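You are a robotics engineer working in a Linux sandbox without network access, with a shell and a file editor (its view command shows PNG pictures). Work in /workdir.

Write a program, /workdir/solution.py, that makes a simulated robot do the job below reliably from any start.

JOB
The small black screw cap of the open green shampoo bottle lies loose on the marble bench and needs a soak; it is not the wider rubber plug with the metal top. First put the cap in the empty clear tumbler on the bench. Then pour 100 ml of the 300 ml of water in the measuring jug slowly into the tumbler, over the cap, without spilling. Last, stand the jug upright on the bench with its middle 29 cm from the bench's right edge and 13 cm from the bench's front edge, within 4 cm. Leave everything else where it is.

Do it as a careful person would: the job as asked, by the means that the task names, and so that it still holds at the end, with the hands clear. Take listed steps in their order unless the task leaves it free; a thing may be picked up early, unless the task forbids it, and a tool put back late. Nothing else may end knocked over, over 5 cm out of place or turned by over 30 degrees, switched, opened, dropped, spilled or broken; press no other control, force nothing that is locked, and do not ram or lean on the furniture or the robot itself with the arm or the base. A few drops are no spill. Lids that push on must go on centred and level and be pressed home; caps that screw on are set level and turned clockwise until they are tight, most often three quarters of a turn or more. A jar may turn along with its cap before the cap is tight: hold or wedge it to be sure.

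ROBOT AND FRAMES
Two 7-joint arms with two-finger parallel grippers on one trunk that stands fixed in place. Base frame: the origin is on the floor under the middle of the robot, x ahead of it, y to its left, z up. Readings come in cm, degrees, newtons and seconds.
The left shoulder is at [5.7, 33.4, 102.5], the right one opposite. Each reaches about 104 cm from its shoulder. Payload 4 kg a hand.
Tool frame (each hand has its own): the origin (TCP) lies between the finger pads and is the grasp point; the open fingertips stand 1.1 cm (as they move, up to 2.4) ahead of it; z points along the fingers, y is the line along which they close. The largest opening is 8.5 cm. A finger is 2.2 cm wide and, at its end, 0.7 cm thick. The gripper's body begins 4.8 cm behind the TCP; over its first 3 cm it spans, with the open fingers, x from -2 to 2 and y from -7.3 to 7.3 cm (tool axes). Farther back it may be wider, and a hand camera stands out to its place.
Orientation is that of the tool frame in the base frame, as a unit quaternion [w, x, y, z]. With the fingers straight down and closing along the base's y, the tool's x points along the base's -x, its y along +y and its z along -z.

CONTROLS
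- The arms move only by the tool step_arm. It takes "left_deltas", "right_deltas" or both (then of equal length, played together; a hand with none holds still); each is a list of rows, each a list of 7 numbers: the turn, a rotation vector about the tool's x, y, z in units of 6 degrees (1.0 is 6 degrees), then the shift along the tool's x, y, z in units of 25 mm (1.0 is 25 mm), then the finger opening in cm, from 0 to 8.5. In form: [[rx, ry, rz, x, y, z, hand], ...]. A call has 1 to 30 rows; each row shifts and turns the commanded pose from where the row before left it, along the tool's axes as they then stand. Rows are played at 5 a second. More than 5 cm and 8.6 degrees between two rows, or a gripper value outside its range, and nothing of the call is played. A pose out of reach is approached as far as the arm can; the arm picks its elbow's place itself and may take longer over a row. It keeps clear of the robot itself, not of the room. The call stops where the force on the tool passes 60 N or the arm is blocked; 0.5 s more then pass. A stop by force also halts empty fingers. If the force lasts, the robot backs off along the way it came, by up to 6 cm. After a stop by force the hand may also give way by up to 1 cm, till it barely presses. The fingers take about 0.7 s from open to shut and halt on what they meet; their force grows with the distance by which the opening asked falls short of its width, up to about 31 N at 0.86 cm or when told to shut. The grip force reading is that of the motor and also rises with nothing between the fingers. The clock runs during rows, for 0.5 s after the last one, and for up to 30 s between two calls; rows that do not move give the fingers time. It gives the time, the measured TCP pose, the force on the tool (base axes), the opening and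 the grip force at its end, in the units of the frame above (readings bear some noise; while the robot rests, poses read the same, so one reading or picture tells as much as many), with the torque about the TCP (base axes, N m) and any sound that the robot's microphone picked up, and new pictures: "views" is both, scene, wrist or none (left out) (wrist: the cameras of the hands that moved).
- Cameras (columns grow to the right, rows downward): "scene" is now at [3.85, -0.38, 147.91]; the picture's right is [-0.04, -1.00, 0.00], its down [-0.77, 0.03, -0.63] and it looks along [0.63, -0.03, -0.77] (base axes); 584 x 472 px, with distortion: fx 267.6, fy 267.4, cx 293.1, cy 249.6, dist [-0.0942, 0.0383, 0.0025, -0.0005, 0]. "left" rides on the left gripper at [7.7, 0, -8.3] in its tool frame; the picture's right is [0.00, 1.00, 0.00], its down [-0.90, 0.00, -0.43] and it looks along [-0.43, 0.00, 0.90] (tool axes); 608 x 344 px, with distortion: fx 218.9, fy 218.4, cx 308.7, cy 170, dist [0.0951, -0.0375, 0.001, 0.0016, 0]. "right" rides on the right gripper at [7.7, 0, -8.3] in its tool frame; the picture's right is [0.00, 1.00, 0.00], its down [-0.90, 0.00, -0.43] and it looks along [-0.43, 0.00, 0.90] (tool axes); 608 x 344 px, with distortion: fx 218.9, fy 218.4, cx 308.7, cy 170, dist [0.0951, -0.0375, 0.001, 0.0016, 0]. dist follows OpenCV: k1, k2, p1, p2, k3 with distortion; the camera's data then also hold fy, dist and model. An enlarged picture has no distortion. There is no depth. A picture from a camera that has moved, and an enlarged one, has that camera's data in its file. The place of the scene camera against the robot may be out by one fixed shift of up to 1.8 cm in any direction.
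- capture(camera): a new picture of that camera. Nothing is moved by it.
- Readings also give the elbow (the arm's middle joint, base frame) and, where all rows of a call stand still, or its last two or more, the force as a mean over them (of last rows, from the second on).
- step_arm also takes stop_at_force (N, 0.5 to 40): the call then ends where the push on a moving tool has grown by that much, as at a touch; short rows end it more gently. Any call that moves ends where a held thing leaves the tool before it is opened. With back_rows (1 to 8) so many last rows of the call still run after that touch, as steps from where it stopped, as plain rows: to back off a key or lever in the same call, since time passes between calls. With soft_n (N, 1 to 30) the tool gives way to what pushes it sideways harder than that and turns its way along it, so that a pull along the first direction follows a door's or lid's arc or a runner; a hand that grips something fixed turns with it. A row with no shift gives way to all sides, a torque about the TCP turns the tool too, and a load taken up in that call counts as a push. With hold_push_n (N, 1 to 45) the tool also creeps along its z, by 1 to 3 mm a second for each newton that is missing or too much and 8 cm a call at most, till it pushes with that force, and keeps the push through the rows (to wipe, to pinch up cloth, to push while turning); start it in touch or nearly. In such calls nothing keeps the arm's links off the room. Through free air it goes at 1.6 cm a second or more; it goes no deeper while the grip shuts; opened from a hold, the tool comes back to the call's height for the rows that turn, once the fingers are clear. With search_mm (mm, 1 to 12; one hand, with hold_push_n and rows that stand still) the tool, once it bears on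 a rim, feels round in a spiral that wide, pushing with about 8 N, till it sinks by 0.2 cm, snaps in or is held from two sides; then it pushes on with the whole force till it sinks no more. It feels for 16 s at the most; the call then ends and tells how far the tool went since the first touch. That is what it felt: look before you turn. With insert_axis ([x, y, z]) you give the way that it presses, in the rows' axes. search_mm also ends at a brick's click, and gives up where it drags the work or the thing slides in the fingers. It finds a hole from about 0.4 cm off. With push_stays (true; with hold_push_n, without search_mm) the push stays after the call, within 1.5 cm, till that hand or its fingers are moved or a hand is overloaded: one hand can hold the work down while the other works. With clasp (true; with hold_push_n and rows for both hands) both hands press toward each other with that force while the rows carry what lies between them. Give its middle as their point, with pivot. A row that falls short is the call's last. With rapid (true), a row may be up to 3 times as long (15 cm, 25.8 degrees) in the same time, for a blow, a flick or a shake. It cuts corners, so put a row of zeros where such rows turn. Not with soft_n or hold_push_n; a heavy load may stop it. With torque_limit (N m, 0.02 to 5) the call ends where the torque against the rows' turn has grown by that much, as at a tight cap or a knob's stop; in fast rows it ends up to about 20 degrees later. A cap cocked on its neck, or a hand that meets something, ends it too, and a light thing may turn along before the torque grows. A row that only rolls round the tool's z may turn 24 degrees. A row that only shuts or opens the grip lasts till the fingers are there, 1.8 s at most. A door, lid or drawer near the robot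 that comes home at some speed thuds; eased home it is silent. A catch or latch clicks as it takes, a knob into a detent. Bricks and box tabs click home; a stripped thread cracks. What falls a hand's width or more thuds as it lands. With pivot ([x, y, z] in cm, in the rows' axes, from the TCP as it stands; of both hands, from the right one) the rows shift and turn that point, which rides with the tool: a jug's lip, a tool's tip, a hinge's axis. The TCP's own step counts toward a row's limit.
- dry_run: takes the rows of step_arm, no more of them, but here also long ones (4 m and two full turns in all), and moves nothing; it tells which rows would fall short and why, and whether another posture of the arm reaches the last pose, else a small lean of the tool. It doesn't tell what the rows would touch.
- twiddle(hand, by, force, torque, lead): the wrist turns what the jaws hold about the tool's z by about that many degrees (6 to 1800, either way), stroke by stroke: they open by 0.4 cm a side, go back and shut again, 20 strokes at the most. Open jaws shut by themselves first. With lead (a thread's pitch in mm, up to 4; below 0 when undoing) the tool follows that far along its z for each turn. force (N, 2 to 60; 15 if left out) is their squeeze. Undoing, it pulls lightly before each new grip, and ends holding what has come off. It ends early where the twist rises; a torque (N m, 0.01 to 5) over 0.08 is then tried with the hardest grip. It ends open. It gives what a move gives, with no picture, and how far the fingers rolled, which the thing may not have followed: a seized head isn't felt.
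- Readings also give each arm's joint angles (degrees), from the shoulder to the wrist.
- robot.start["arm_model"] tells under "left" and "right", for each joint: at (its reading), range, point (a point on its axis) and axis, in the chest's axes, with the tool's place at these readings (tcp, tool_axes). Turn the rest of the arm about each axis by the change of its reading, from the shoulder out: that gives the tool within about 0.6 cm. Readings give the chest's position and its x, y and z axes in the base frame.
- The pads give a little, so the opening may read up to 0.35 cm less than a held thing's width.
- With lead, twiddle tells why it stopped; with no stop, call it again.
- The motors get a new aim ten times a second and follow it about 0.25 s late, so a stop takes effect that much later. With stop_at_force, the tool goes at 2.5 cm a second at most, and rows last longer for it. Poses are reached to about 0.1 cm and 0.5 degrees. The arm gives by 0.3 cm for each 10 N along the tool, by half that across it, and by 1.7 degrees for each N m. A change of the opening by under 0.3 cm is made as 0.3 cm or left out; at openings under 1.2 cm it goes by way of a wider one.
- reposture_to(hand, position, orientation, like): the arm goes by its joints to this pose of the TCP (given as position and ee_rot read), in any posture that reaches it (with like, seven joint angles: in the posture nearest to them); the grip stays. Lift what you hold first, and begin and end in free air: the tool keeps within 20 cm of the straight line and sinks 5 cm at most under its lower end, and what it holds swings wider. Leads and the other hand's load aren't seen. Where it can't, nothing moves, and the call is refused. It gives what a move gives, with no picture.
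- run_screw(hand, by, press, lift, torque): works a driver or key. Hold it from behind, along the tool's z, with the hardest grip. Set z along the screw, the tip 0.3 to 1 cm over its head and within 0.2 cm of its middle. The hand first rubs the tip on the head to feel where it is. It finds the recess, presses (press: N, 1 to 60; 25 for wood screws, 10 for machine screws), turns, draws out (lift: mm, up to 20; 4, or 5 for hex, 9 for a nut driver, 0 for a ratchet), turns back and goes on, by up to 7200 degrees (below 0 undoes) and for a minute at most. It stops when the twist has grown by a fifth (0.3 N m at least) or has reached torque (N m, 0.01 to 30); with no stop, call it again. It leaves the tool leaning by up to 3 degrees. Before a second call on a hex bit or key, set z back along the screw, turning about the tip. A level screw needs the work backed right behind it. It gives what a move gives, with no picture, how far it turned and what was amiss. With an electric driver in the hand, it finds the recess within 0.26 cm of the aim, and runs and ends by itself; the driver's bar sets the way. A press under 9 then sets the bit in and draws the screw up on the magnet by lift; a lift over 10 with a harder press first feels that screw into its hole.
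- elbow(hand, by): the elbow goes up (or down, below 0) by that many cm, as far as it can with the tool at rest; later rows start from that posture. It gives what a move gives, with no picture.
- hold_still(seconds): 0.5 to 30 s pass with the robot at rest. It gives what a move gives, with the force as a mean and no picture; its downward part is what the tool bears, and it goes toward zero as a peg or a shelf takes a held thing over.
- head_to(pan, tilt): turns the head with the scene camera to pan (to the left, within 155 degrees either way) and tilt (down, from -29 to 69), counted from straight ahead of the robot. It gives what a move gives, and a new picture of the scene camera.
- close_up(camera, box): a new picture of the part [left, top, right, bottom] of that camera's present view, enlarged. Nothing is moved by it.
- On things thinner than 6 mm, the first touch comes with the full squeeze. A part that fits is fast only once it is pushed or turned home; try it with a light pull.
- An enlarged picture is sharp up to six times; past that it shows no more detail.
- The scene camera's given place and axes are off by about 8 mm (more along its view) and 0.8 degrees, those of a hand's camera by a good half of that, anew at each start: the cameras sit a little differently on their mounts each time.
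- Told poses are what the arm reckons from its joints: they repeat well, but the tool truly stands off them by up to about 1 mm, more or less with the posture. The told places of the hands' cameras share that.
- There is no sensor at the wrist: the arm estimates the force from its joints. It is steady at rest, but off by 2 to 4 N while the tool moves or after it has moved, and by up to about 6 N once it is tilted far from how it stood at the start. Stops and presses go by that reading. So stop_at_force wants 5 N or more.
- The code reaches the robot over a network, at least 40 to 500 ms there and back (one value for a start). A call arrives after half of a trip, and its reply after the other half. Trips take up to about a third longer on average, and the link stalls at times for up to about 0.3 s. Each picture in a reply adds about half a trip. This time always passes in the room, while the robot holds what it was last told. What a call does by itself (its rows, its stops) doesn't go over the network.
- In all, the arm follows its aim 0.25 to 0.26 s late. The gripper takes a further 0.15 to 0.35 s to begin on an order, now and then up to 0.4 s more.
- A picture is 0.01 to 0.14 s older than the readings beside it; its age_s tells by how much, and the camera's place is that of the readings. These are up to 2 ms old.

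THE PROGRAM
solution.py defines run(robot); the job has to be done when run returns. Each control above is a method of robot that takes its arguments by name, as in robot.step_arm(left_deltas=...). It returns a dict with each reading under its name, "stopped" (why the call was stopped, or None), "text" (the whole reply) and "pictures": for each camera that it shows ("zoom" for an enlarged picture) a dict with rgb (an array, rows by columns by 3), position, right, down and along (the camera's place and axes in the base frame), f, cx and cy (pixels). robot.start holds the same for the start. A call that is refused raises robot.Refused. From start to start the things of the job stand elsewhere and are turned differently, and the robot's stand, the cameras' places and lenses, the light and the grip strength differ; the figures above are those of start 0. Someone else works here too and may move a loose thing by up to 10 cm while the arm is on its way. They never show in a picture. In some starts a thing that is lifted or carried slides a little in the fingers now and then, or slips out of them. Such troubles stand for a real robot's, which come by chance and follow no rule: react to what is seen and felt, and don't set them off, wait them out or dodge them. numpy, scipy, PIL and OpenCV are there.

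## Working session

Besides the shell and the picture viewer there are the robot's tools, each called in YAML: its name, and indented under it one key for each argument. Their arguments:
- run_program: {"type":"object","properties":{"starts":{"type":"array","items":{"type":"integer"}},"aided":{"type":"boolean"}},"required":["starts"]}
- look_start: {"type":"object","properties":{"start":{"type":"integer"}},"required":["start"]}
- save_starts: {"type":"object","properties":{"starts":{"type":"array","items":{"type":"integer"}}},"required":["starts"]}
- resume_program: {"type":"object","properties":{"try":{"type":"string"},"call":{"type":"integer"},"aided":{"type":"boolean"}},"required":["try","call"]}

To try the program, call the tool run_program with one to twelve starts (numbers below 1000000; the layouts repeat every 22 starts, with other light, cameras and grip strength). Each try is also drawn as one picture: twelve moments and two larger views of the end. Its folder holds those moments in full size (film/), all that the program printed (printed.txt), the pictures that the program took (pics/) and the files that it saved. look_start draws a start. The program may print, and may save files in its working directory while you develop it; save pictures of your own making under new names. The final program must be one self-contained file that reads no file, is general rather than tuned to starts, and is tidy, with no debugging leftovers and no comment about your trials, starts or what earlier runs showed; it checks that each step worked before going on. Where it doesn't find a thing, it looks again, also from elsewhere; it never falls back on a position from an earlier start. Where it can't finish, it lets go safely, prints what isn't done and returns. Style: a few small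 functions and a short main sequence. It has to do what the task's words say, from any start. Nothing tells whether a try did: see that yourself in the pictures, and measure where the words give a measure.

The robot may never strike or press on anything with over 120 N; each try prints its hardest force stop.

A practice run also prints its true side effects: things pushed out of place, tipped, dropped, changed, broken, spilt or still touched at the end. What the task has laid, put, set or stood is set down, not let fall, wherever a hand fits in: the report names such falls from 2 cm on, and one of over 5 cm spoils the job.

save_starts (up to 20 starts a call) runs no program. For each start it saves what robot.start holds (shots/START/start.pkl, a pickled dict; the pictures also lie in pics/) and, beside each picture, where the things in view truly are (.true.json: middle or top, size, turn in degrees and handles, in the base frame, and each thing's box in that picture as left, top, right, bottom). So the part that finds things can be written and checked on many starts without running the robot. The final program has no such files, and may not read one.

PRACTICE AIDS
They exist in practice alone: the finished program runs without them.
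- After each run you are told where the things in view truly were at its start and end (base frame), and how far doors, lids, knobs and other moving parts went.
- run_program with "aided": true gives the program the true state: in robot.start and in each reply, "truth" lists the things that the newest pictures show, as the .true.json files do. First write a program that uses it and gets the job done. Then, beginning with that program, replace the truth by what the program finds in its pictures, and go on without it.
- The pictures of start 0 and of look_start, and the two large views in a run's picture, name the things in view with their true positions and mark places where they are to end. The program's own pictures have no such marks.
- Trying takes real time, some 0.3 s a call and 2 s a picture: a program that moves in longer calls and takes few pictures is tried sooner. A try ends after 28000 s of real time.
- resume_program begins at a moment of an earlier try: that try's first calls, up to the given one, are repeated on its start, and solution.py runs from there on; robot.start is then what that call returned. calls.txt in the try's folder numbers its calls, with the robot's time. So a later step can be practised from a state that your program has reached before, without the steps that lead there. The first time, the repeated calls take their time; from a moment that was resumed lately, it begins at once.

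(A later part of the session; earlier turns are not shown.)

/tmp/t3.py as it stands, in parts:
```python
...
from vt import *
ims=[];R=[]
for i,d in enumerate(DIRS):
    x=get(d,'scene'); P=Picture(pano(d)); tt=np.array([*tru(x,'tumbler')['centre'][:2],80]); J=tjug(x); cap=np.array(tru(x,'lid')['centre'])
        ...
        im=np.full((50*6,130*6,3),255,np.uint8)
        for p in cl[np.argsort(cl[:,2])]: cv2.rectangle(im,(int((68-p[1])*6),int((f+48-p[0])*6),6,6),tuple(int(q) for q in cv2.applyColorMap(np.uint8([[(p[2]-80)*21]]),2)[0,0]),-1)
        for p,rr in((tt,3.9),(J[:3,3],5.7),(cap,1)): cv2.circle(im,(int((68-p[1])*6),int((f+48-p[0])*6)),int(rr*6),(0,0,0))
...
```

```bash
cd /workdir/dev; ls -la; cat p1_geometry.py p2_plan.py
```

```text
total 908
drwxr-xr-x 3 agent agent   4096 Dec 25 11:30 .
drwxr-xr-x 7 agent agent   4096 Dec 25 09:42 ..
drwxr-xr-x 2 agent agent   4096 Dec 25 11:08 __pycache__
-rw-r--r-- 1 agent agent   1787 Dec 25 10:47 aided.py
-rw-r--r-- 1 agent agent    543 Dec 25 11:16 data.py
-rw-r--r-- 1 agent agent   1395 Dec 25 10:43 diag.py
-rw-r--r-- 1 agent agent   3097 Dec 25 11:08 gather.py
-rw-r--r-- 1 agent agent   1704 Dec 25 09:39 kin.py
-rw-r--r-- 1 agent agent   5002 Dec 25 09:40 lib0.py
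-rw-r--r-- 1 agent agent    793 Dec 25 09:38 mos.py
-rw-r--r-- 1 agent agent    545 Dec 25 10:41 offline.py
-rw-r--r-- 1 agent agent   4506 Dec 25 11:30 p1_geometry.py
-rw-r--r-- 1 agent agent  12472 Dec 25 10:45 p2_plan.py
-rw-r--r-- 1 agent agent   3129 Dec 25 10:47 p3_robot.py
-rw-r--r-- 1 agent agent   7671 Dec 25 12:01 p4_vision.py
-rw-r--r-- 1 agent agent   1404 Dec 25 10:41 plan_test.py
-rw-r--r-- 1 agent agent    855 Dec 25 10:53 pourlib.py
-rw-r--r-- 1 agent agent 827840 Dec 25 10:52 pourstate.pkl
-rw-r--r-- 1 agent agent   1470 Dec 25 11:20 vt.py
"""Put the shampoo cap in the tumbler, pour 100 ml over it, stand the jug at its place.

Lengths are in cm and angles in degrees. A pose is a 4 x 4 matrix in the base frame.
"""
from itertools import product
from types import SimpleNamespace as Record

import cv2
import numpy as np
from scipy import ndimage, optimize
from scipy.spatial import cKDTree
from scipy.spatial.transform import Rotation

# The job.
WANTED_ML = 100.0
FROM_RIGHT, FROM_FRONT = 29.0, 13.0

# The things. The jug's frame has its origin under its axis and x toward the spout.
BENCH_Z = 80.0
CAP_R, CAP_H = 1.05, 1.6
TUMBLER_R, TUMBLER_H = 3.85, 9.1
JUG_R, JUG_FOOT_R, JUG_H = 5.76, 4.8, 14.55
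JUG_MIDDLE = np.array([-1.2, 0.0, 0.0])
LIP = np.array([5.85, 0.0, 14.5])
BAR = np.array([-10.05, 0.0, 10.4])
HANDLE = np.array([(x, 0, 13.1) for x in np.arange(-6.2, -8.7, -0.6)] + [(-9.2, 0, 12.98), (-9.66, 0, 12.66), (-9.98, 0, 12.2)]
                  + [(-10.05, 0, z) for z in np.arange(11.6, 4.2, -0.6)])
SCALE_HEIGHTS = (1.7, 3.07, 4.37, 5.65, 6.87, 8.0, 9.15, 10.27, 11.3, 12.3)
SCALE_BEARINGS = (117.5, 201.0)

# Balls (x, y, z, radius) that cover a hand, in its tool frame.
FINGER_BALLS = [(0, y, z, 1.2) for y in (-2.2, 2.2) for z in (1.2, -0.8)]
HAND_BALLS = np.array(
    FINGER_BALLS
    + [(0, side * y, z, 2.1) for side in (-1, 1) for y, z in ((3.1, -3.6), (4.9, -7.2))]
    + [(0, 0, z, 4.2) for z in (-9, -13, -17, -21, -26)]
    + [(-3.9, 0, -10.8, 3.0), (8.3, 0, -10.4, 2.4), (5.8, -2.6, -15.6, 3.0), (5.8, 2.6, -15.6, 3.0)])
SIDES = {"left": 1, "right": -1}
UP = np.array([0.0, 0.0, 1.0])


class Trouble(Exception):
    """A step did not work out."""


# ---------------------------------------------------------------- geometry

def shift(offset):
    pose = np.tile(np.eye(4), (*np.shape(offset)[:-1], 1, 1))
    pose[..., :3, 3] = offset
    return pose


def spin(axis, angle):
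    pose = np.tile(np.eye(4), (*np.shape(angle), 1, 1))
    pose[..., :3, :3] = Rotation.from_euler(axis, angle, degrees=True).as_matrix()
    return pose


def tool_pose(position, heading, dip):
    """The fingers point along heading, dip below level, with the camera on top."""
    return shift(position) @ spin("z", heading) @ spin("y", dip + 90) @ spin("z", 180)


def standing(place, heading=0.0):
    return shift([place[0], place[1], BENCH_Z]) @ spin("z", heading)


def raised(pose, height):
    return shift(height * UP) @ pose


def backed(pose, distance):
    return pose @ shift(-distance * UP)


def carry(pose, points):
    """Points given in the frame of each pose, in the base frame."""
    return np.asarray(points) @ np.swapaxes(pose[..., :3, :3], -1, -2) + pose[..., None, :3, 3]


def bearing(vector):
    return np.degrees(np.arctan2(vector[1], vector[0]))


def ring(radius, height, count=72):
    angles = np.linspace(0, 2 * np.pi, count, endpoint=False)
    return np.column_stack([radius * np.cos(angles), radius * np.sin(angles), np.full(count, height)])


def turn_between(first, second):
    """The rotation vector, in the first pose's axes, that leads to the second."""
    relative = np.swapaxes(first[..., :3, :3], -1, -2) @ second[..., :3, :3]
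    return Rotation.from_matrix(relative).as_rotvec(degrees=True)


def blend(first, second, part):
    pose = first + part * (second - first)
    turn = Rotation.from_rotvec(part * turn_between(first, second), degrees=True)
    pose[..., :3, :3] = first[..., :3, :3] @ turn.as_matrix()
    return pose


def gap(first, second):
    return np.linalg.norm(first[..., :3, 3] - second[..., :3, 3], axis=-1)


def jug_shell(count=12):
    """Points on the jug's foot, wall and handle, in its frame."""
    wall = [ring(np.interp(z, (0, JUG_H), (JUG_FOOT_R, JUG_R)), z, count) for z in np.linspace(0, JUG_H, 6)]
    handle = [(BAR[0] - 0.5, 0, z) for z in (4, 7, 10, 13)] + [(-8, 0, 13.6)]
    return np.vstack([*wall, ring(2.0, 0, 4), handle])


def tumbler_shell(place):
    return carry(standing(place), np.vstack([ring(TUMBLER_R, z, 24) for z in np.linspace(1, TUMBLER_H, 7)]))


def lip_pose(tumbler, heading, tilt, lift=3.0):
    """The jug's pose on its way from upright beside the tumbler to pouring into it."""
    tilts = (0, 30, 45, 55, 62, 70, 80)
    ahead = np.interp(tilt, tilts, (-7.0, -2.8, -1.0, 0.0, 0.0, 0.0, 0.0))
    height = np.interp(tilt, tilts, (17.5, 15.2, 13.8, 13.0, 12.2, 11.5, 11.0))
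    height += (lift - 3) * max(0, 1 - tilt / 55)
    return standing(tumbler, heading) @ shift([ahead, 0, height]) @ spin("y", tilt) @ shift(-LIP)


# ---------------------------------------------------------------- planning

class Arm:
    """The kinematics of one arm, for many postures at once."""

    def __init__(self, start, side):
        model = start["arm_model"][side]
        axes, origin = np.array(start["chest axes"]), np.array(start["chest position"])
        self.side = side
        self.reference = np.array(model["at"])
        self.low, self.high = np.array(model["range"]).T
        self.points = model["point"] @ axes + origin
        self.axes = model["axis"] @ axes
        self.tool = shift(model["tcp"] @ axes + origin)
        self.tool[:3, :3] = Rotation.from_matrix((model["tool_axes"] @ axes).T).as_matrix()
        self.shoulder = self.points[1]
        self.parked = self.posture(40 * SIDES[side], 5, 82, 93)

    def posture(self, heading, shoulder, elbow, wrist, swivel=0.0, twist=0.0):
        return np.array([-SIDES[self.side] * heading, shoulder, swivel, elbow, twist, wrist, -twist])

    def forward(self, joints):
        """The tool poses, and a point on each joint with its axis."""
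        frame, points, axes = np.tile(np.eye(4), (len(joints), 1, 1)), [], []
        for point, axis, angles in zip(self.points, self.axes, (joints - self.reference).T):
            rotation = frame[:, :3, :3]
            points.append(rotation @ point + frame[:, :3, 3])
            axes.append(rotation @ axis)
            rotation[:] = rotation @ Rotation.from_rotvec(np.outer(angles, axis), degrees=True).as_matrix()
            frame[:, :3, 3] = points[-1] - rotation @ point
        return frame @ self.tool, np.stack(points, 1), np.stack(axes, 1)

    def reach(self, joints, targets, steps):
        """Go toward the targets by least joint motion, as the controller does."""
        for _ in range(steps):
            tool, points, axes = self.forward(joints)
            turn = tool[:, :3, :3] @ np.radians(turn_between(tool, targets))[..., None]
            error = np.hstack([targets[:, :3, 3] - tool[:, :3, 3], 30 * turn[..., 0]])
            jacobian = np.concatenate([np.cross(axes, tool[:, None, :3, 3] - points), 30 * axes], 2)
            normal = np.swapaxes(jacobian, 1, 2) @ jacobian + 4 * np.eye(6)
            step = np.degrees(jacobian @ np.linalg.solve(normal, error[..., None]))[..., 0]
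            joints = joints + step / np.maximum(1, np.abs(step).max(1, keepdims=True) / 20)
        return joints, np.linalg.norm(error, axis=1)

    def balls(self, joints):
        """The centres and radii of balls that cover the hand and the arm."""
        tool, points, _ = self.forward(joints)
        links = [points[:, a] + part * (points[:, a + 2] - points[:, a])
                 for a, parts in ((1, (0.5, 0.7, 0.85)), (3, np.linspace(0, 1, 6))) for part in parts]
        centres = np.concatenate([carry(tool, HAND_BALLS[:, :3]), np.stack(links, 1)], 1)
        return centres, np.r_[HAND_BALLS[:, 3], np.full(len(links), 5.5)]

    def clearance(self, joints, obstacles):
        """The least room between the arm and the obstacles, the bench, the trunk and the walls."""
        centres, radii = self.balls(joints)
        x, y, z = np.moveaxis(centres, -1, 0)
        inward = -SIDES[self.side] * y
        rooms = [obstacles.query(centres, distance_upper_bound=12)[0],
                 np.where(radii > 1.5, z - BENCH_Z, np.inf),
                 74 - np.abs(y),
                 np.maximum(x - 14, -inward - 14),
                 np.maximum(x - 42, 24 - inward)]
        return (np.min(rooms, 0) - radii).min(1)

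    def strain(self, joints):
        """A cost that grows near the joints' ends, a straight elbow and a straight wrist."""
        margin = np.minimum(joints - self.low, self.high - joints).min(1)
        return (np.maximum(0, 22 - margin) ** 2 / 20 + np.where(margin < 7, np.inf, 0)
                + np.maximum(0, 30 - joints[:, 3]) ** 2 / 20 + np.maximum(0, 18 - np.abs(joints[:, 5])) / 2)


def crowding(room):
    return np.where(room < 0.7, np.inf, 3 * np.maximum(0, 3.5 - room) ** 2)


def begin(arm, options, obstacles, wrist, twists=(0,)):
    """Plans that start at each option's pose, in postures that the arm can swing to from rest."""
    plans = []
    for option, swivel, twist in product(options, (-35, 0, 35), twists):
        heading = bearing(backed(option["pose"], 31)[:3, 3] - arm.shoulder)
        seed = arm.posture(heading, 40, 80, wrist, swivel, twist)
        plans.append(Record(**{"cost": 0.0, **option}, arm=arm, joints=seed))
    targets = np.array([plan.pose for plan in plans])
    joints, error = arm.reach(np.array([plan.joints for plan in plans]), targets, 30)
    room = np.min([arm.clearance(joints + part * (arm.parked - joints), obstacles)
                   for part in np.linspace(0, 0.9, 10)], 0)
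    for plan, posture, cost in zip(plans, joints, crowding(room) + np.where(error > 0.1, np.inf, 0)):
        plan.joints = plan.first = posture
        plan.cost += cost + 0.01 * np.abs(posture - arm.parked).sum()
    return [plan for plan in plans if np.isfinite(plan.cost)]


def extend(plans, route, obstacles, options=({},), load_obstacles=None, keep=40):
    """Continue each plan by each option along route(plan), and return the cheapest that work."""
    plans = [Record(**{**vars(plan), **option, "cost": plan.cost + option.get("cost", 0)})
             for plan in sorted(plans, key=lambda plan: plan.cost)[:keep] for option in options]
    if not plans:
        return []
    arm, joints = plans[0].arm, np.array([plan.joints for plan in plans])
    stations = np.array([[plan.pose, *route(plan)] for plan in plans]).swapaxes(0, 1)
    worst, travel = np.zeros(len(plans)), np.zeros(len(plans))
    for first, second in zip(stations, stations[1:]):
        count = int(max(gap(first, second).max() / 3, np.abs(turn_between(first, second)).max() / 9)) + 1
        for part in np.arange(1, count + 1) / count:
            live = np.isfinite(worst)
            if not live.any():
                return []
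            target = blend(first[live], second[live], part)
            reached, error = arm.reach(joints[live], target, 3)
            room = arm.clearance(reached, obstacles)
            if load_obstacles:
                load = target @ np.linalg.inv([plan.grip for plan in plans])[live]
                room = np.minimum(room, load_obstacles.query(
                    carry(load, jug_shell()), distance_upper_bound=6)[0].min(1) - 0.3)
            cost = arm.strain(reached) + crowding(room) + np.where(error > 0.3, np.inf, 0)
            worst[live] = np.maximum(worst[live], cost)
            travel[live] += np.abs(reached - joints[live]).sum(1)
            joints[live] = reached
    for plan, posture, pose, cost in zip(plans, joints, stations[-1], worst + 0.01 * travel):
        plan.joints, plan.pose, plan.cost = posture, pose, plan.cost + cost
    return [plan for plan in plans if np.isfinite(plan.cost)]


def cheapest(plans):
    return min(plans, key=lambda plan: plan.cost, default=None)


def obstacles_of(view, tumbler=True, jug=True):
    clouds = [view.clutter]
    if tumbler:
        clouds.append(tumbler_shell(view.tumbler))
    if jug:
        clouds.append(carry(view.jug, jug_shell(24)))
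    return cKDTree(np.vstack(clouds))


def cap_pose(place, heading, dip, roll):
    """The fingertips take the cap by its upper half."""
    return backed(tool_pose([*place, BENCH_Z + 1.55], heading, dip) @ spin("z", roll), 1.7)


def drop_pose(tumbler, heading, dip):
    """The fingers are as deep in the tumbler as their links allow."""
    return backed(tool_pose([*tumbler, BENCH_Z + TUMBLER_H + 0.75], heading, dip), -2.0)


def level(pose, height):
    return raised(pose, BENCH_Z + height - pose[2, 3])


def plan_cap(arm, view):
    everything, beside = obstacles_of(view), obstacles_of(view, tumbler=False)
    options = []
    for turn, dip, roll in product((-50, -25, 0, 25, 50), (86, 78, 70, 60), (-60, -30, 0, 30, 60, 90)):
        style = (bearing(view.cap - arm.shoulder[:2]) + turn, dip, roll)
        grasp = cap_pose(view.cap, *style)
        if abs(grasp[2, 1]) < 0.2:
            options.append(dict(pose=level(grasp, 22), grasp=grasp, style=style,
                                cost=30 * abs(grasp[2, 1]) + (90 - dip) / 8))
    plans = extend(begin(arm, options, everything, 70), lambda plan: [plan.grasp], everything, keep=400)
    options = [dict(drop=(bearing(view.tumbler - arm.shoulder[:2]) + turn, dip), cost=(90 - dip) / 4)
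               for turn, dip in product((-50, -25, 0, 25, 50), (86, 78, 70, 62))]
    plans = extend(plans, lambda plan: [level(plan.grasp, 17), level(drop_pose(view.tumbler, *plan.drop), 17)],
                   everything, options, keep=12)
    return cheapest(extend(plans, lambda plan: [drop_pose(view.tumbler, *plan.drop)], beside))


def plan_grasps(arm, view, slants):
    """Ways to put one finger through the handle, from either side."""
    options = []
    for hand, dip, slant in product((-1, 1), (3, 14, 25, 36), slants):
        grip = tool_pose(BAR, hand * (90 - slant), dip)
        options.append(dict(grip=grip, pose=level(backed(view.jug @ grip, 7), 28),
                            cost=dip / 3 + abs(slant) / 2))
    everything = obstacles_of(view)
    plans = begin(arm, options, everything, -55, (-55, 55))
    plans = extend(plans, lambda plan: [backed(view.jug @ plan.grip, 7)], everything, keep=200)
    return extend(plans, lambda plan: [view.jug @ plan.grip], obstacles_of(view, jug=False))


def crossing(plan, first, second, height):
    """The tool's way when the jug goes from one pose to another with its foot at that height."""
    return [level(first, height) @ plan.grip, level(second, height) @ plan.grip, second @ plan.grip]


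def lifts():
    return [dict(lift=height, cost=height / 2) for height in (3, 7.5, 12)]


def hidden(plan, view):
    """A cost for the arm or the tilted jug standing between the head and the tumbler's water."""
    centres, radii = plan.arm.balls(plan.joints[None])
    jug = carry(lip_pose(view.tumbler, plan.heading, 64), jug_shell())
    centres, radii = np.vstack([centres[0], jug]) - view.eye, np.r_[radii, np.zeros(len(jug))]
    sights = carry(standing(view.tumbler), np.vstack([ring(3.4, z, 8) for z in (1.5, 4)])) - view.eye
    sights /= np.linalg.norm(sights, axis=1, keepdims=True)
    room = (np.linalg.norm(np.cross(sights[:, None], centres), axis=2) - radii).min()
    return np.inf if room < 0.8 else 3 * max(0, 3 - room) ** 2


def plan_pours(plans, view, jug):
    others, clutter = obstacles_of(view, jug=False), obstacles_of(view, tumbler=False, jug=False)
    options = [dict(lift, heading=heading) for heading in range(75, 290, 15) for lift in lifts()]
    plans = extend(plans, lambda plan: crossing(plan, jug, lip_pose(view.tumbler, plan.heading, 0, plan.lift), plan.lift),
                   others, options, others, keep=6)
    for plan in plans:
        plan.upright = plan.joints, plan.pose
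    tilted = []
    for tilts in ((30, 45, 55, 64), (76,)):
        plans = extend(plans, lambda plan: [lip_pose(view.tumbler, plan.heading, tilt, plan.lift) @ plan.grip for tilt in tilts],
                       others, load_obstacles=clutter, keep=200)
        for plan in plans:
            plan.cost += hidden(plan, view) / 2
        plans = tilted = [plan for plan in plans if np.isfinite(plan.cost)]
    for plan in tilted:
        plan.joints, plan.pose = plan.upright
    return tilted


def plan_placings(plans, view, places, keep=6):
    """Ways to stand the held jug at one of the places and to draw the hand back."""
    others = obstacles_of(view, jug=False)
    options = [dict(place=place, drop=lift["lift"], cost=lift["cost"]) for place in places for lift in lifts()]
    plans = extend(plans, lambda plan: crossing(plan, plan.pose @ np.linalg.inv(plan.grip), plan.place, plan.drop),
                   others, options, others, keep)
    return extend(plans, lambda plan: [backed(plan.pose, 7), level(backed(plan.pose, 7), 28)], others, keep=400)


def goal_poses(view):
    return [standing(view.goal, heading) @ shift(-JUG_MIDDLE) for heading in range(0, 360, 20)]


def plan_job(arms, view, poured):
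    """The best way to do all that is left for the jug with a single grasp."""
    best = []
    for arm in arms:
        plans = plan_grasps(arm, view, (0,))
        plans = plans if poured else plan_pours(plans, view, view.jug)
        best += plan_placings(plans, view, goal_poses(view))
    return cheapest(best)
```

```bash
cd /workdir/dev; cat p3_robot.py p4_vision.py; cat offline.py data.py vt.py aided.py
```

```text
# ---------------------------------------------------------------- the robot

class Bot:
    """The robot with its latest readings."""

    def __init__(self, robot):
        self.robot, self.state = robot, dict(robot.start)
        self.arms = {side: Arm(robot.start, side) for side in SIDES}
        self.opening = dict.fromkeys(SIDES, 8.5)

    def call(self, control, **arguments):
        try:
            reply = getattr(self.robot, control)(**arguments)
        except self.robot.Refused as refusal:
            raise Trouble(f"{control} was refused: {refusal}") from None
        self.state.update(reply)
        return reply

    def pose(self, side):
        pose = shift(self.state[f"{side}_position"])
        pose[:3, :3] = Rotation.from_quat(np.roll(self.state[f"{side}_ee_rot"], -1)).as_matrix()
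        return pose

    def follow(self, side, poses, **options):
        """Play one row for each pose. Returns why the arm stopped early, if it did."""
        rows = [[*turn_between(a, b) / 6, *(np.linalg.inv(a) @ b)[:3, 3] / 2.5, self.opening[side]]
                for a, b in zip([self.pose(side), *poses], poses)]
        for first in range(0, len(rows), 30):
            deltas = {f"{side}_deltas": np.array(rows[first:first + 30]).tolist()}
            stopped = self.call("step_arm", **deltas, **options)["stopped"]
            if stopped:
                return stopped
        return None

    def move(self, side, *stations, speed=15.0, **options):
        """Go through the stations, easing in and out, and make sure of arriving."""
        poses = []
        for a, b in zip([self.pose(side), *stations], stations):
            length = max(gap(a, b), np.linalg.norm(turn_between(a, b)) / 2.2)
            count = int(7.9 * length / speed) + 1
            poses += [blend(a, b, (1 - np.cos(np.pi * step / count)) / 2) for step in range(1, count + 1)]
        stopped = self.follow(side, poses, **options)
        reached = self.pose(side)
        if stopped or gap(reached, stations[-1]) > 0.8 or np.linalg.norm(turn_between(reached, stations[-1])) > 3:
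            raise Trouble(f"the {side} hand did not arrive: {stopped or 'it fell short'}")

    def swing(self, side, joints):
        """Take an empty hand through free air to the posture."""
        pose = self.arms[side].forward(joints[None])[0][0]
        orientation = np.roll(Rotation.from_matrix(pose[:3, :3]).as_quat(), 1)
        reply = self.call("reposture_to", hand=side, position=pose[:3, 3].tolist(),
                          orientation=orientation.tolist(), like=joints.tolist())
        if reply["stopped"]:
            raise Trouble(f"the {side} arm was stopped: {reply['stopped']}")

    def park(self, side):
        if np.abs(self.state[f"{side}_joint angles"] - self.arms[side].parked).max() > 8:
            self.swing(side, self.arms[side].parked)

    def grip(self, side, opening):
        """Drive the fingers and return the width at which they end."""
        self.opening[side] = opening
        self.call("step_arm", **{f"{side}_deltas": [[0, 0, 0, 0, 0, 0, opening]]})
        return self.state[f"{side}_opening"]


# ---------------------------------------------------------------- vision

class Picture:
    """A picture that is read at points of the base frame; offset corrects the camera's place."""

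    def __init__(self, data, offset=(0, 0, 0)):
        self.eye = data["position"] + np.asarray(offset)
        self.axes = np.array([data["right"], data["down"], data["along"]])
        self.focal = np.array([data["f"], data.get("fy", data["f"])])
        self.centre = np.array([data["cx"], data["cy"]])
        self.distortion = data.get("dist", np.zeros(5))
        self.colour = np.log(cv2.GaussianBlur(data["rgb"].astype(np.float32), (0, 0), 0.7) + 12)
        self.light = self.colour.mean(2)

    def pixels(self, points):
        x, y, depth = np.moveaxis((points - self.eye) @ self.axes.T, -1, 0)
        x, y = np.clip(np.array([x, y]) / np.maximum(depth, 0.01), -1.7, 1.7)
        k1, k2, p1, p2, _ = self.distortion
        square = x * x + y * y
        scale = 1 + k1 * square + k2 * square ** 2 + 2 * p1 * y + 2 * p2 * x
        return np.stack([x * scale + p2 * square, y * scale + p1 * square], -1) * self.focal + self.centre

    def at(self, points, layer=None):
        """The layer's values where the points appear; not a number outside the picture."""
        layer = self.light if layer is None else layer
        return ndimage.map_coordinates(layer, np.moveaxis(self.pixels(points), -1, 0)[::-1], order=1, cval=np.nan)

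    def across(self, curve, *distances, layer=None):
        """Values beside a curve, at these distances across the line of sight."""
        normal = np.cross(np.gradient(curve, axis=-2), curve - self.eye)
        normal /= np.linalg.norm(normal, axis=-1, keepdims=True)
        return [self.at(curve + distance * normal, layer) for distance in distances]


def search(score, start, spans, step, rounds=3):
    """The parameters with the best score on a grid around start, which is then refined."""
    best, spans = np.array(start, float), np.array(spans, float)
    step = np.broadcast_to(step, spans.shape)
    for _ in range(rounds):
        axes = [np.arange(-round(span / size), round(span / size) + 1) * size for span, size in zip(spans, step)]
        grid = best + np.stack(np.meshgrid(*axes), -1).reshape(-1, len(best))
        scores = np.concatenate([score(part) for part in np.array_split(grid, len(grid) // 4000 + 1)])
        best, spans, step = grid[np.argmax(scores)], np.minimum(spans, step), step / 3
    return best, scores.max()


def support(contrast, enough):
    """How much of a curve shows the contrast, up to 1."""
    return np.nan_to_num(np.tanh(np.maximum(contrast / enough, -0.3))).mean(-1)


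def pad_offset(picture, tool, opening):
    """The error of a hand camera's place in the tool frame, from where the finger pads appear."""
    inner, outer, tip = opening / 2, opening / 2 + 0.7, 2.4 - 0.1 * (opening / 2 - 0.6) ** 2
    outline = [(1.1, outer, tip - 1.2), (1.1, outer, tip), (1.1, inner, tip), (-1.1, inner, tip),
               (-1.1, inner, tip - 3.7)]
    top = [(1.1, inner, tip), (1.1, inner, tip - 3.7), (1.1, outer, tip - 3.7)]
    edges = np.array([np.linspace(a, b, 8)[1:-1] * (1, side, 1)
                      for side in (1, -1) for line in (outline, top) for a, b in zip(line, line[1:])])

    def score(offsets):
        left, right = picture.across(carry(tool, edges - offsets[:, None, None]), -0.08, 0.08)
        return support(np.abs(left - right), 0.5).mean(-1)

    return search(score, (0, 0, 0), (1.2, 1.2, 1.2), 0.1)


def tumbler_score(picture, places):
    left, middle, right = picture.across(places[:, None] + ring(TUMBLER_R, TUMBLER_H, 48), -0.35, 0, 0.35)
    return support(np.minimum(left, right) - middle, 0.3)


def rim_score(picture, poses):
    left, middle, right = picture.across(carry(poses, ring(JUG_R, JUG_H, 60)), -0.3, 0, 0.3)
    return support(middle - (left + right) / 2, 0.15)


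def handle_score(picture, poses):
    """A smooth bar with an edge on either side."""
    values = np.array(picture.across(carry(poses, HANDLE), -0.72, -0.47, 0.72, 0.47))
    edges = np.abs(ndimage.uniform_filter1d(np.nan_to_num(values[::2] - values[1::2]), 3))
    roughness = np.abs(np.gradient(values[1::2], axis=-1))
    return support(edges - roughness, 0.12).mean(0)


def scale_score(picture, poses):
    """The red marks of the two scales: short and long by turns."""
    marks = [(start + along, z) for start in SCALE_BEARINGS for index, z in enumerate(SCALE_HEIGHTS)
             for along in (1.5, 5, 8.5, 13, 17)[:5 if index % 2 else 3]]
    angles, heights = np.array(marks).T
    points = carry(spin("z", angles), np.c_[4.8 + 0.059 * heights, 0 * heights, heights][:, None])[:, 0]
    red = picture.colour[..., 0] - picture.colour[..., 1]
    under, on, over = (picture.at(carry(poses, points + step * UP), red) for step in (-0.5, 0, 0.5))
    return support(on - (under + over) / 2, 0.12)


def jug_score(picture, poses):
    return (rim_score(picture, poses) + handle_score(picture, poses) + scale_score(picture, poses)) / 3


def cap_score(picture, places):
    """A small black spot with the bright bench all round it."""
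    sight = places - picture.eye
    sideways = np.cross(sight, picture.axes[1])
    axes = np.stack([sideways, np.cross(sight, sideways)], 1)
    circle = ring(1, 0, 12)[:, :2] @ (axes / np.linalg.norm(axes, axis=2, keepdims=True))
    core, inner, edge, near, far = (picture.at(places[:, None] + radius * circle)
                                    for radius in (0.25, 0.7, 1.0, 1.4, 1.85))
    black = np.maximum(core, inner).max(1, keepdims=True)
    return 0.8 * support(far - black, 0.7) + 0.2 * support(near - edge, 1.5)


def find_edge(picture, ends, across, span):
    """Where a straight edge of the bench, bright on its inner side, crosses the middle of ends."""
    line, lean = np.linspace(*ends, 40), np.linspace(-1, 1, 40)

    def score(guesses):
        points = line + (guesses[:, :1] + guesses[:, 1:] * lean)[..., None] * across
        return support(picture.at(points + 0.3 * across) - picture.at(points - 0.3 * across), 0.5)

    (along, _), quality = search(score, (0, 0), (span, 1), 0.2)
    if quality < 0.12:
        raise Trouble("an edge of the bench is not seen")
    return line.mean(0) @ across + along


def find_clutter(picture, view):
    """Points that may belong to the dark or coloured things on the bench, judged by their outlines."""
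    strip = np.linspace((view.front + 3, view.right + 5, BENCH_Z), (view.front + 15, view.right + 100, BENCH_Z), 99)
    tint = picture.colour - [np.nanmedian(picture.at(strip, layer)) for layer in np.moveaxis(picture.colour, 2, 0)]
    red, green, blue = np.moveaxis(tint, 2, 0)
    anything = (tint.mean(2) < -0.8) | (np.ptp(tint, axis=2) > 0.35)
    bottle = anything & (green - np.maximum(red, blue) > 0.05)
    tub = (red - green > 0.35) & (green - blue > 0.1)
    cells = np.array(list(product(np.arange(view.front + 1, view.front + 45), np.arange(view.right + 1, 66))))
    for place, radius in ((view.jug[:2, 3], JUG_R + 1), (view.tumbler, TUMBLER_R + 1), (view.cap, 2.7)):
        cells = cells[np.linalg.norm(cells - place, axis=1) > radius]
    points = []
    for mask, tallest in ((anything, 3.5), (bottle, 5.5), (tub, 11.5)):
        mask = ndimage.binary_opening(mask, np.ones((5, 5))).astype(float)
        columns = cells
        for height in np.arange(0.5, tallest + 0.1):
            seen = np.c_[columns, np.full(len(columns), BENCH_Z + max(1, height - 2))]
            columns = columns[picture.at(seen, mask) > 0.3]
            points.append(np.c_[columns, np.full(len(columns), BENCH_Z + height)])
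    return np.vstack(points)


import pickle, json, time, sys
def load(parts=('p1_geometry','p2_plan')):
    g={}
    src=''.join(open(f'/workdir/dev/{p}.py').read() for p in parts)
    open('/tmp/cat_mod.py','w').write(src)
    exec(compile(src,'/tmp/cat_mod.py','exec'),g); return g
def truth(i):
    th={}
    for j in (i%22,i%22+22):
        try:
            for c in ['scene','left','right']:
                for t in json.load(open(f'/workdir/shots/{j}/pics/000_{c}.true.json'))['things']: th.setdefault(t['name'],t)
        except FileNotFoundError: pass
    return th
import sys,glob,os; sys.path.insert(0,'/workdir/dev')
import pickle, numpy as np, cv2
from mos import mosaic
DIRS=sorted(glob.glob('/workdir/runs/01[56]_start*'))
ALL=sorted(glob.glob('/workdir/runs/01[456]_start*'))
def get(d,n): return pickle.load(open(f'{d}/{n}.pkl','rb'))
def things(x):
    t=x['truth']; return t['things'] if isinstance(t,dict) else t
def tru(x,name):
    c=[t for t in things(x) if t['name']==name and (name not in('lid','shampoo miniature') or t['centre'][1]>-15 and t['centre'][0]<95)]
    return c[0] if c else None
import sys; sys.path.insert(0,'/workdir/dev')
from data import *
from offline import load
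import time
globals().update(load(('p1_geometry','p2_plan','p3_robot','p4_vision')))
np.set_printoptions(precision=2,suppress=True,linewidth=170)
def stitch(tiles):
    f=np.median([t['f'] for t in tiles]); lo=np.min([(-t['cx']/t['f'],-t['cy']/t['f']) for t in tiles],0)
    hi=np.max([((t['rgb'].shape[1]-t['cx'])/t['f'],(t['rgb'].shape[0]-t['cy'])/t['f']) for t in tiles],0)
    W,H=((hi-lo)*f).astype(int); out=np.zeros((H,W,3),np.uint8); c=-lo*f
    for t in tiles:
        k=f/t['f']; M=np.array([[k,0,c[0]-k*t['cx']],[0,k,c[1]-k*t['cy']]]); cv2.warpAffine(t['rgb'],M,(W,H),out,borderMode=cv2.BORDER_TRANSPARENT)
    return {**tiles[0],'rgb':out,'f':f,'cx':c[0],'cy':c[1]}
def pano(d): return stitch([get(d,f'tile{k}')['pic'] for k in range(3)])
def tjug(x):
    j=tru(x,'measuring jug'); return standing(j['centre'],j['yaw']+180)@shift([2.45,0,0])
def draw(img,P,pts,col=(0,0,255),s=1):
    for u,v in P.pixels(np.asarray(pts).reshape(-1,3)): cv2.circle(img,(int(round((u*s+(s-1)/2)*16)),int(round((v*s+(s-1)/2)*16))),12,col,-1,cv2.LINE_AA,4)
def shifts(p):
    T=np.tile(np.eye(4),(len(p),1,1)); T[:,:3,3]=p; return T
def tool(x,h):
    st=x['state']; T=shift(st[h+'_position']); T[:3,:3]=Rotation.from_quat(np.roll(st[h+'_ee_rot'],-1)).as_matrix(); return T
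def side_of(x):
    return min(SIDES,key=lambda h:np.linalg.norm(x['pic']['position']-x['state'][h+'_position']))
import sys; sys.path.insert(0,'/workdir/dev')
from offline import load
import pickle, json, time
globals().update(load(('p1_geometry','p2_plan','p3_robot')))
from lib0 import project, thing
np.set_printoptions(precision=2,suppress=True,linewidth=170)
def true_view(r):
    t=r['truth']; t=t['things'] if isinstance(t,dict) else t
    lids=[x for x in t if x['name']=='lid' and x['centre'][1]>-2 and x['centre'][2]<84]
    j=thing(r,'measuring jug'); lid=np.array(lids[0]['centre'][:2]); o=lid-[72,24]
    box=lambda x0,x1,y0,y1,h: np.array([(x+o[0],y+o[1],80+z) for x in np.arange(x0,x1+.1,1.5) for y in np.arange(y0,y1+.1,1.5) for z in np.arange(1,h+.1,1.5)])
    cl=[box(86,100,5,17,3),box(92,108,-38,4,4),box(85,112,18,50,11),box(95,102,36,45,26)]
    for x in t:
        if x['name']=='shampoo miniature' and x['centre'][1]>0: cl.append(carry(standing(x['centre']),np.vstack([ring(1.2,z,8) for z in(1,3,5.4)])))
    return Record(cap=lid,tumbler=np.array(thing(r,'tumbler')['centre'][:2]),jug=standing(j['centre'],j['yaw']+180)@shift([2.45,0,0]),clutter=np.vstack(cl),goal=o+[73,-30],eye=np.array(r['pictures']['scene']['position']))
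def keep(b,name,r,cam):
    pic=r['pictures'][cam]; st={k:v for k,v in b.state.items() if k not in('pictures','arm_model','truth')}
    pickle.dump(dict(pic=pic,state=st,truth=r.get('truth')),open(f'{name}.pkl','wb')); cv2.imwrite(f'{name}.png',pic['rgb'][...,::-1]); return pic
def snap(b,cam,name): return keep(b,name,b.call('capture',camera=cam),cam)
def zoom_at(b,cam,pic,P,size,name):
    u,v=project(pic,P); h=pic['f']*size/2/np.linalg.norm(np.array(P)-pic['position']); H,W=pic['rgb'].shape[:2]; a=W/H
    return keep(b,name,b.call('close_up',camera=cam,box=[int(round(q)) for q in (max(0,u-h*a),max(0,v-h),min(W,u+h*a),min(H,v+h))]),'zoom')
```

```bash
kill -- -$(cat /tmp/bash_jobs.1000/c60e2e764900/pid); cd /workdir; sed -i 's/for i,d in enumerate(DIRS):/for i,d in enumerate(DIRS[:2]):/' /tmp/t3.py; timeout 200 python3 -u -X faulthandler /tmp/t3.py
```

```text
114 [1.07 0.89] cap [-0.28 -0.51  0.05] 0.88 2nd [32.2 58.7] 0.7 7128 0.3 0.3
115 [0.44 0.42] cap [ 0.09 -0.38  0.05] 0.88 2nd [32.55 58.65] 0.7 5858 0.2 0.2
[0.76 0.66] [0.31 0.23]
```

```bash
cd /workdir; sed -i 's/enumerate(DIRS\[:2\])/enumerate(DIRS)/; 1i import faulthandler; faulthandler.dump_traceback_later(100,exit=True)' /tmp/t3.py; timeout 200 python3 -u /tmp/t3.py; cat dev/mos.py
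```

```text
114 [1.07 0.89] cap [-0.28 -0.51  0.05] 0.88 2nd [32.2 58.7] 0.7 7128 0.4 0.4
import sys, cv2, numpy as np
def mosaic(ims,cols,out='/tmp/m.png',w=None):
    if w: ims=[cv2.resize(i,(w,int(i.shape[0]*w/i.shape[1])),interpolation=cv2.INTER_AREA if w<i.shape[1] else cv2.INTER_CUBIC) for i in ims]
    rows=[ims[i:i+cols] for i in range(0,len(ims),cols)]
    W=max(sum(i.shape[1] for i in r) for r in rows); out_=[]
    for r in rows:
        H=max(i.shape[0] for i in r); c=np.zeros((H,W,3),np.uint8); x=0
        for i in r: c[:i.shape[0],x:x+i.shape[1]]=i; x+=i.shape[1]
        out_.append(c)
    cv2.imwrite(out,np.vstack(out_))
if __name__=='__main__':
    cols=int(sys.argv[1]); w=int(sys.argv[2]); ims=[]
    for f in sys.argv[3:]:
        i=cv2.imread(f); cv2.putText(i,f.split('/')[-1][:-4],(4,14),0,.5,(0,0,255),1); ims.append(i)
    mosaic(ims,cols,w=w or None)Timeout (0:01:40)!
Thread 0x00007fb7066d6780 (most recent call first):
  File "/tmp/t3.py", line 18 in <module>
```

```bash
cd /workdir; python3 - <<'E'
s=open('/tmp/t3.py').read()
s=s.replace("cv2.applyColorMap(np.uint8([[(p[2]-80)*21]]),2)[0,0]","LUT[int((p[2]-80)*21)]").replace("ims=[];R=[]","ims=[];R=[];LUT=cv2.applyColorMap(np.arange(256,dtype=np.uint8)[None],2)[0]").replace("dump_traceback_later(100","dump_traceback_later(300")
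open('/tmp/t3.py','w').write(s)
E
timeout 400 python3 -u /tmp/t3.py
```

```text
114 [1.07 0.89] cap [-0.28 -0.51  0.05] 0.88 2nd [32.2 58.7] 0.7 7128 0.3 0.3
115 [0.44 0.42] cap [ 0.09 -0.38  0.05] 0.88 2nd [32.55 58.65] 0.7 5858 0.3 0.3
116 [ 0.6 -0.4] cap [-0.1  -0.6   0.05] 0.88 2nd [32.6 59.3] 0.69 7020 0.3 0.3
117 [0.16 0.64] cap [ 0.41 -0.16  0.05] 0.88 2nd [33.15 58.55] 0.7 6662 0.3 0.3
118 [0.53 0.38] cap [-0.02 -0.47  0.05] 0.89 2nd [32.5 58.7] 0.7 6649 0.2 0.2
119 [0.31 0.71] cap [ 0.36 -0.34  0.05] 0.88 2nd [32.8  58.35] 0.7 5792 0.3 0.3
120 [-0.07  0.2 ] cap [-0.17 -0.15  0.05] 0.88 2nd [32.6  58.85] 0.7 6615 0.2 0.2
121 [0.58 0.44] cap [-0.02 -0.21  0.05] 0.89 2nd [32.45 58.9 ] 0.69 6463 0.3 0.2
122 [ 0.62 -0.27] cap [-0.33 -0.42  0.05] 0.88 2nd [32.3 59.4] 0.7 6654 0.3 0.3
123 [0.56 1.42] cap [ 0.01 -0.18  0.05] 0.88 2nd [32.35 58.1 ] 0.7 6376 0.2 0.2
124 [0.33 0.82] cap [ 0.38 -0.13  0.05] 0.88 2nd [33.25 58.5 ] 0.69 5750 0.2 0.2
125 [0.29 1.58] cap [ 0.29 -0.02  0.05] 0.88 2nd [32.7 58. ] 0.7 5690 0.3 0.3
126 [0.42 0.56] cap [ 0.32 -0.19  0.05] 0.89 2nd [32.7 60.9] 0.69 6108 0.4 0.3
127 [0.53 0.49] cap [-0.02 -0.31  0.05] 0.88 2nd [32.45 58.7 ] 0.69 7177 0.3 0.3
128 [0.24 1.24] cap [ 0.09 -0.06  0.05] 0.88 2nd [32.7 58.1] 0.69 6706 0.2 0.2
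129 [-0.07  1.58] cap [0.18 0.13 0.05] 0.88 2nd [32.9  57.85] 0.68 5634 0.2 0.3
130 [0.6  0.78] cap [-0.5  -0.17  0.05] 0.89 2nd [31.95 58.7 ] 0.7 6328 0.2 0.3
131 [-0.42  0.98] cap [0.23 0.03 0.05] 0.89 2nd [50.3  15.95] 0.71 5649 0.2 0.2
132 [0.38 0.  ] cap [-0.47 -0.3   0.05] 0.88 2nd [32.05 59.2 ] 0.7 7210 0.3 0.3
133 [0.29 0.6 ] cap [-0.26 -0.15  0.05] 0.87 2nd [32.3  58.75] 0.7 6985 0.2 0.2
[0.37 0.65] [0.31 0.53]
```

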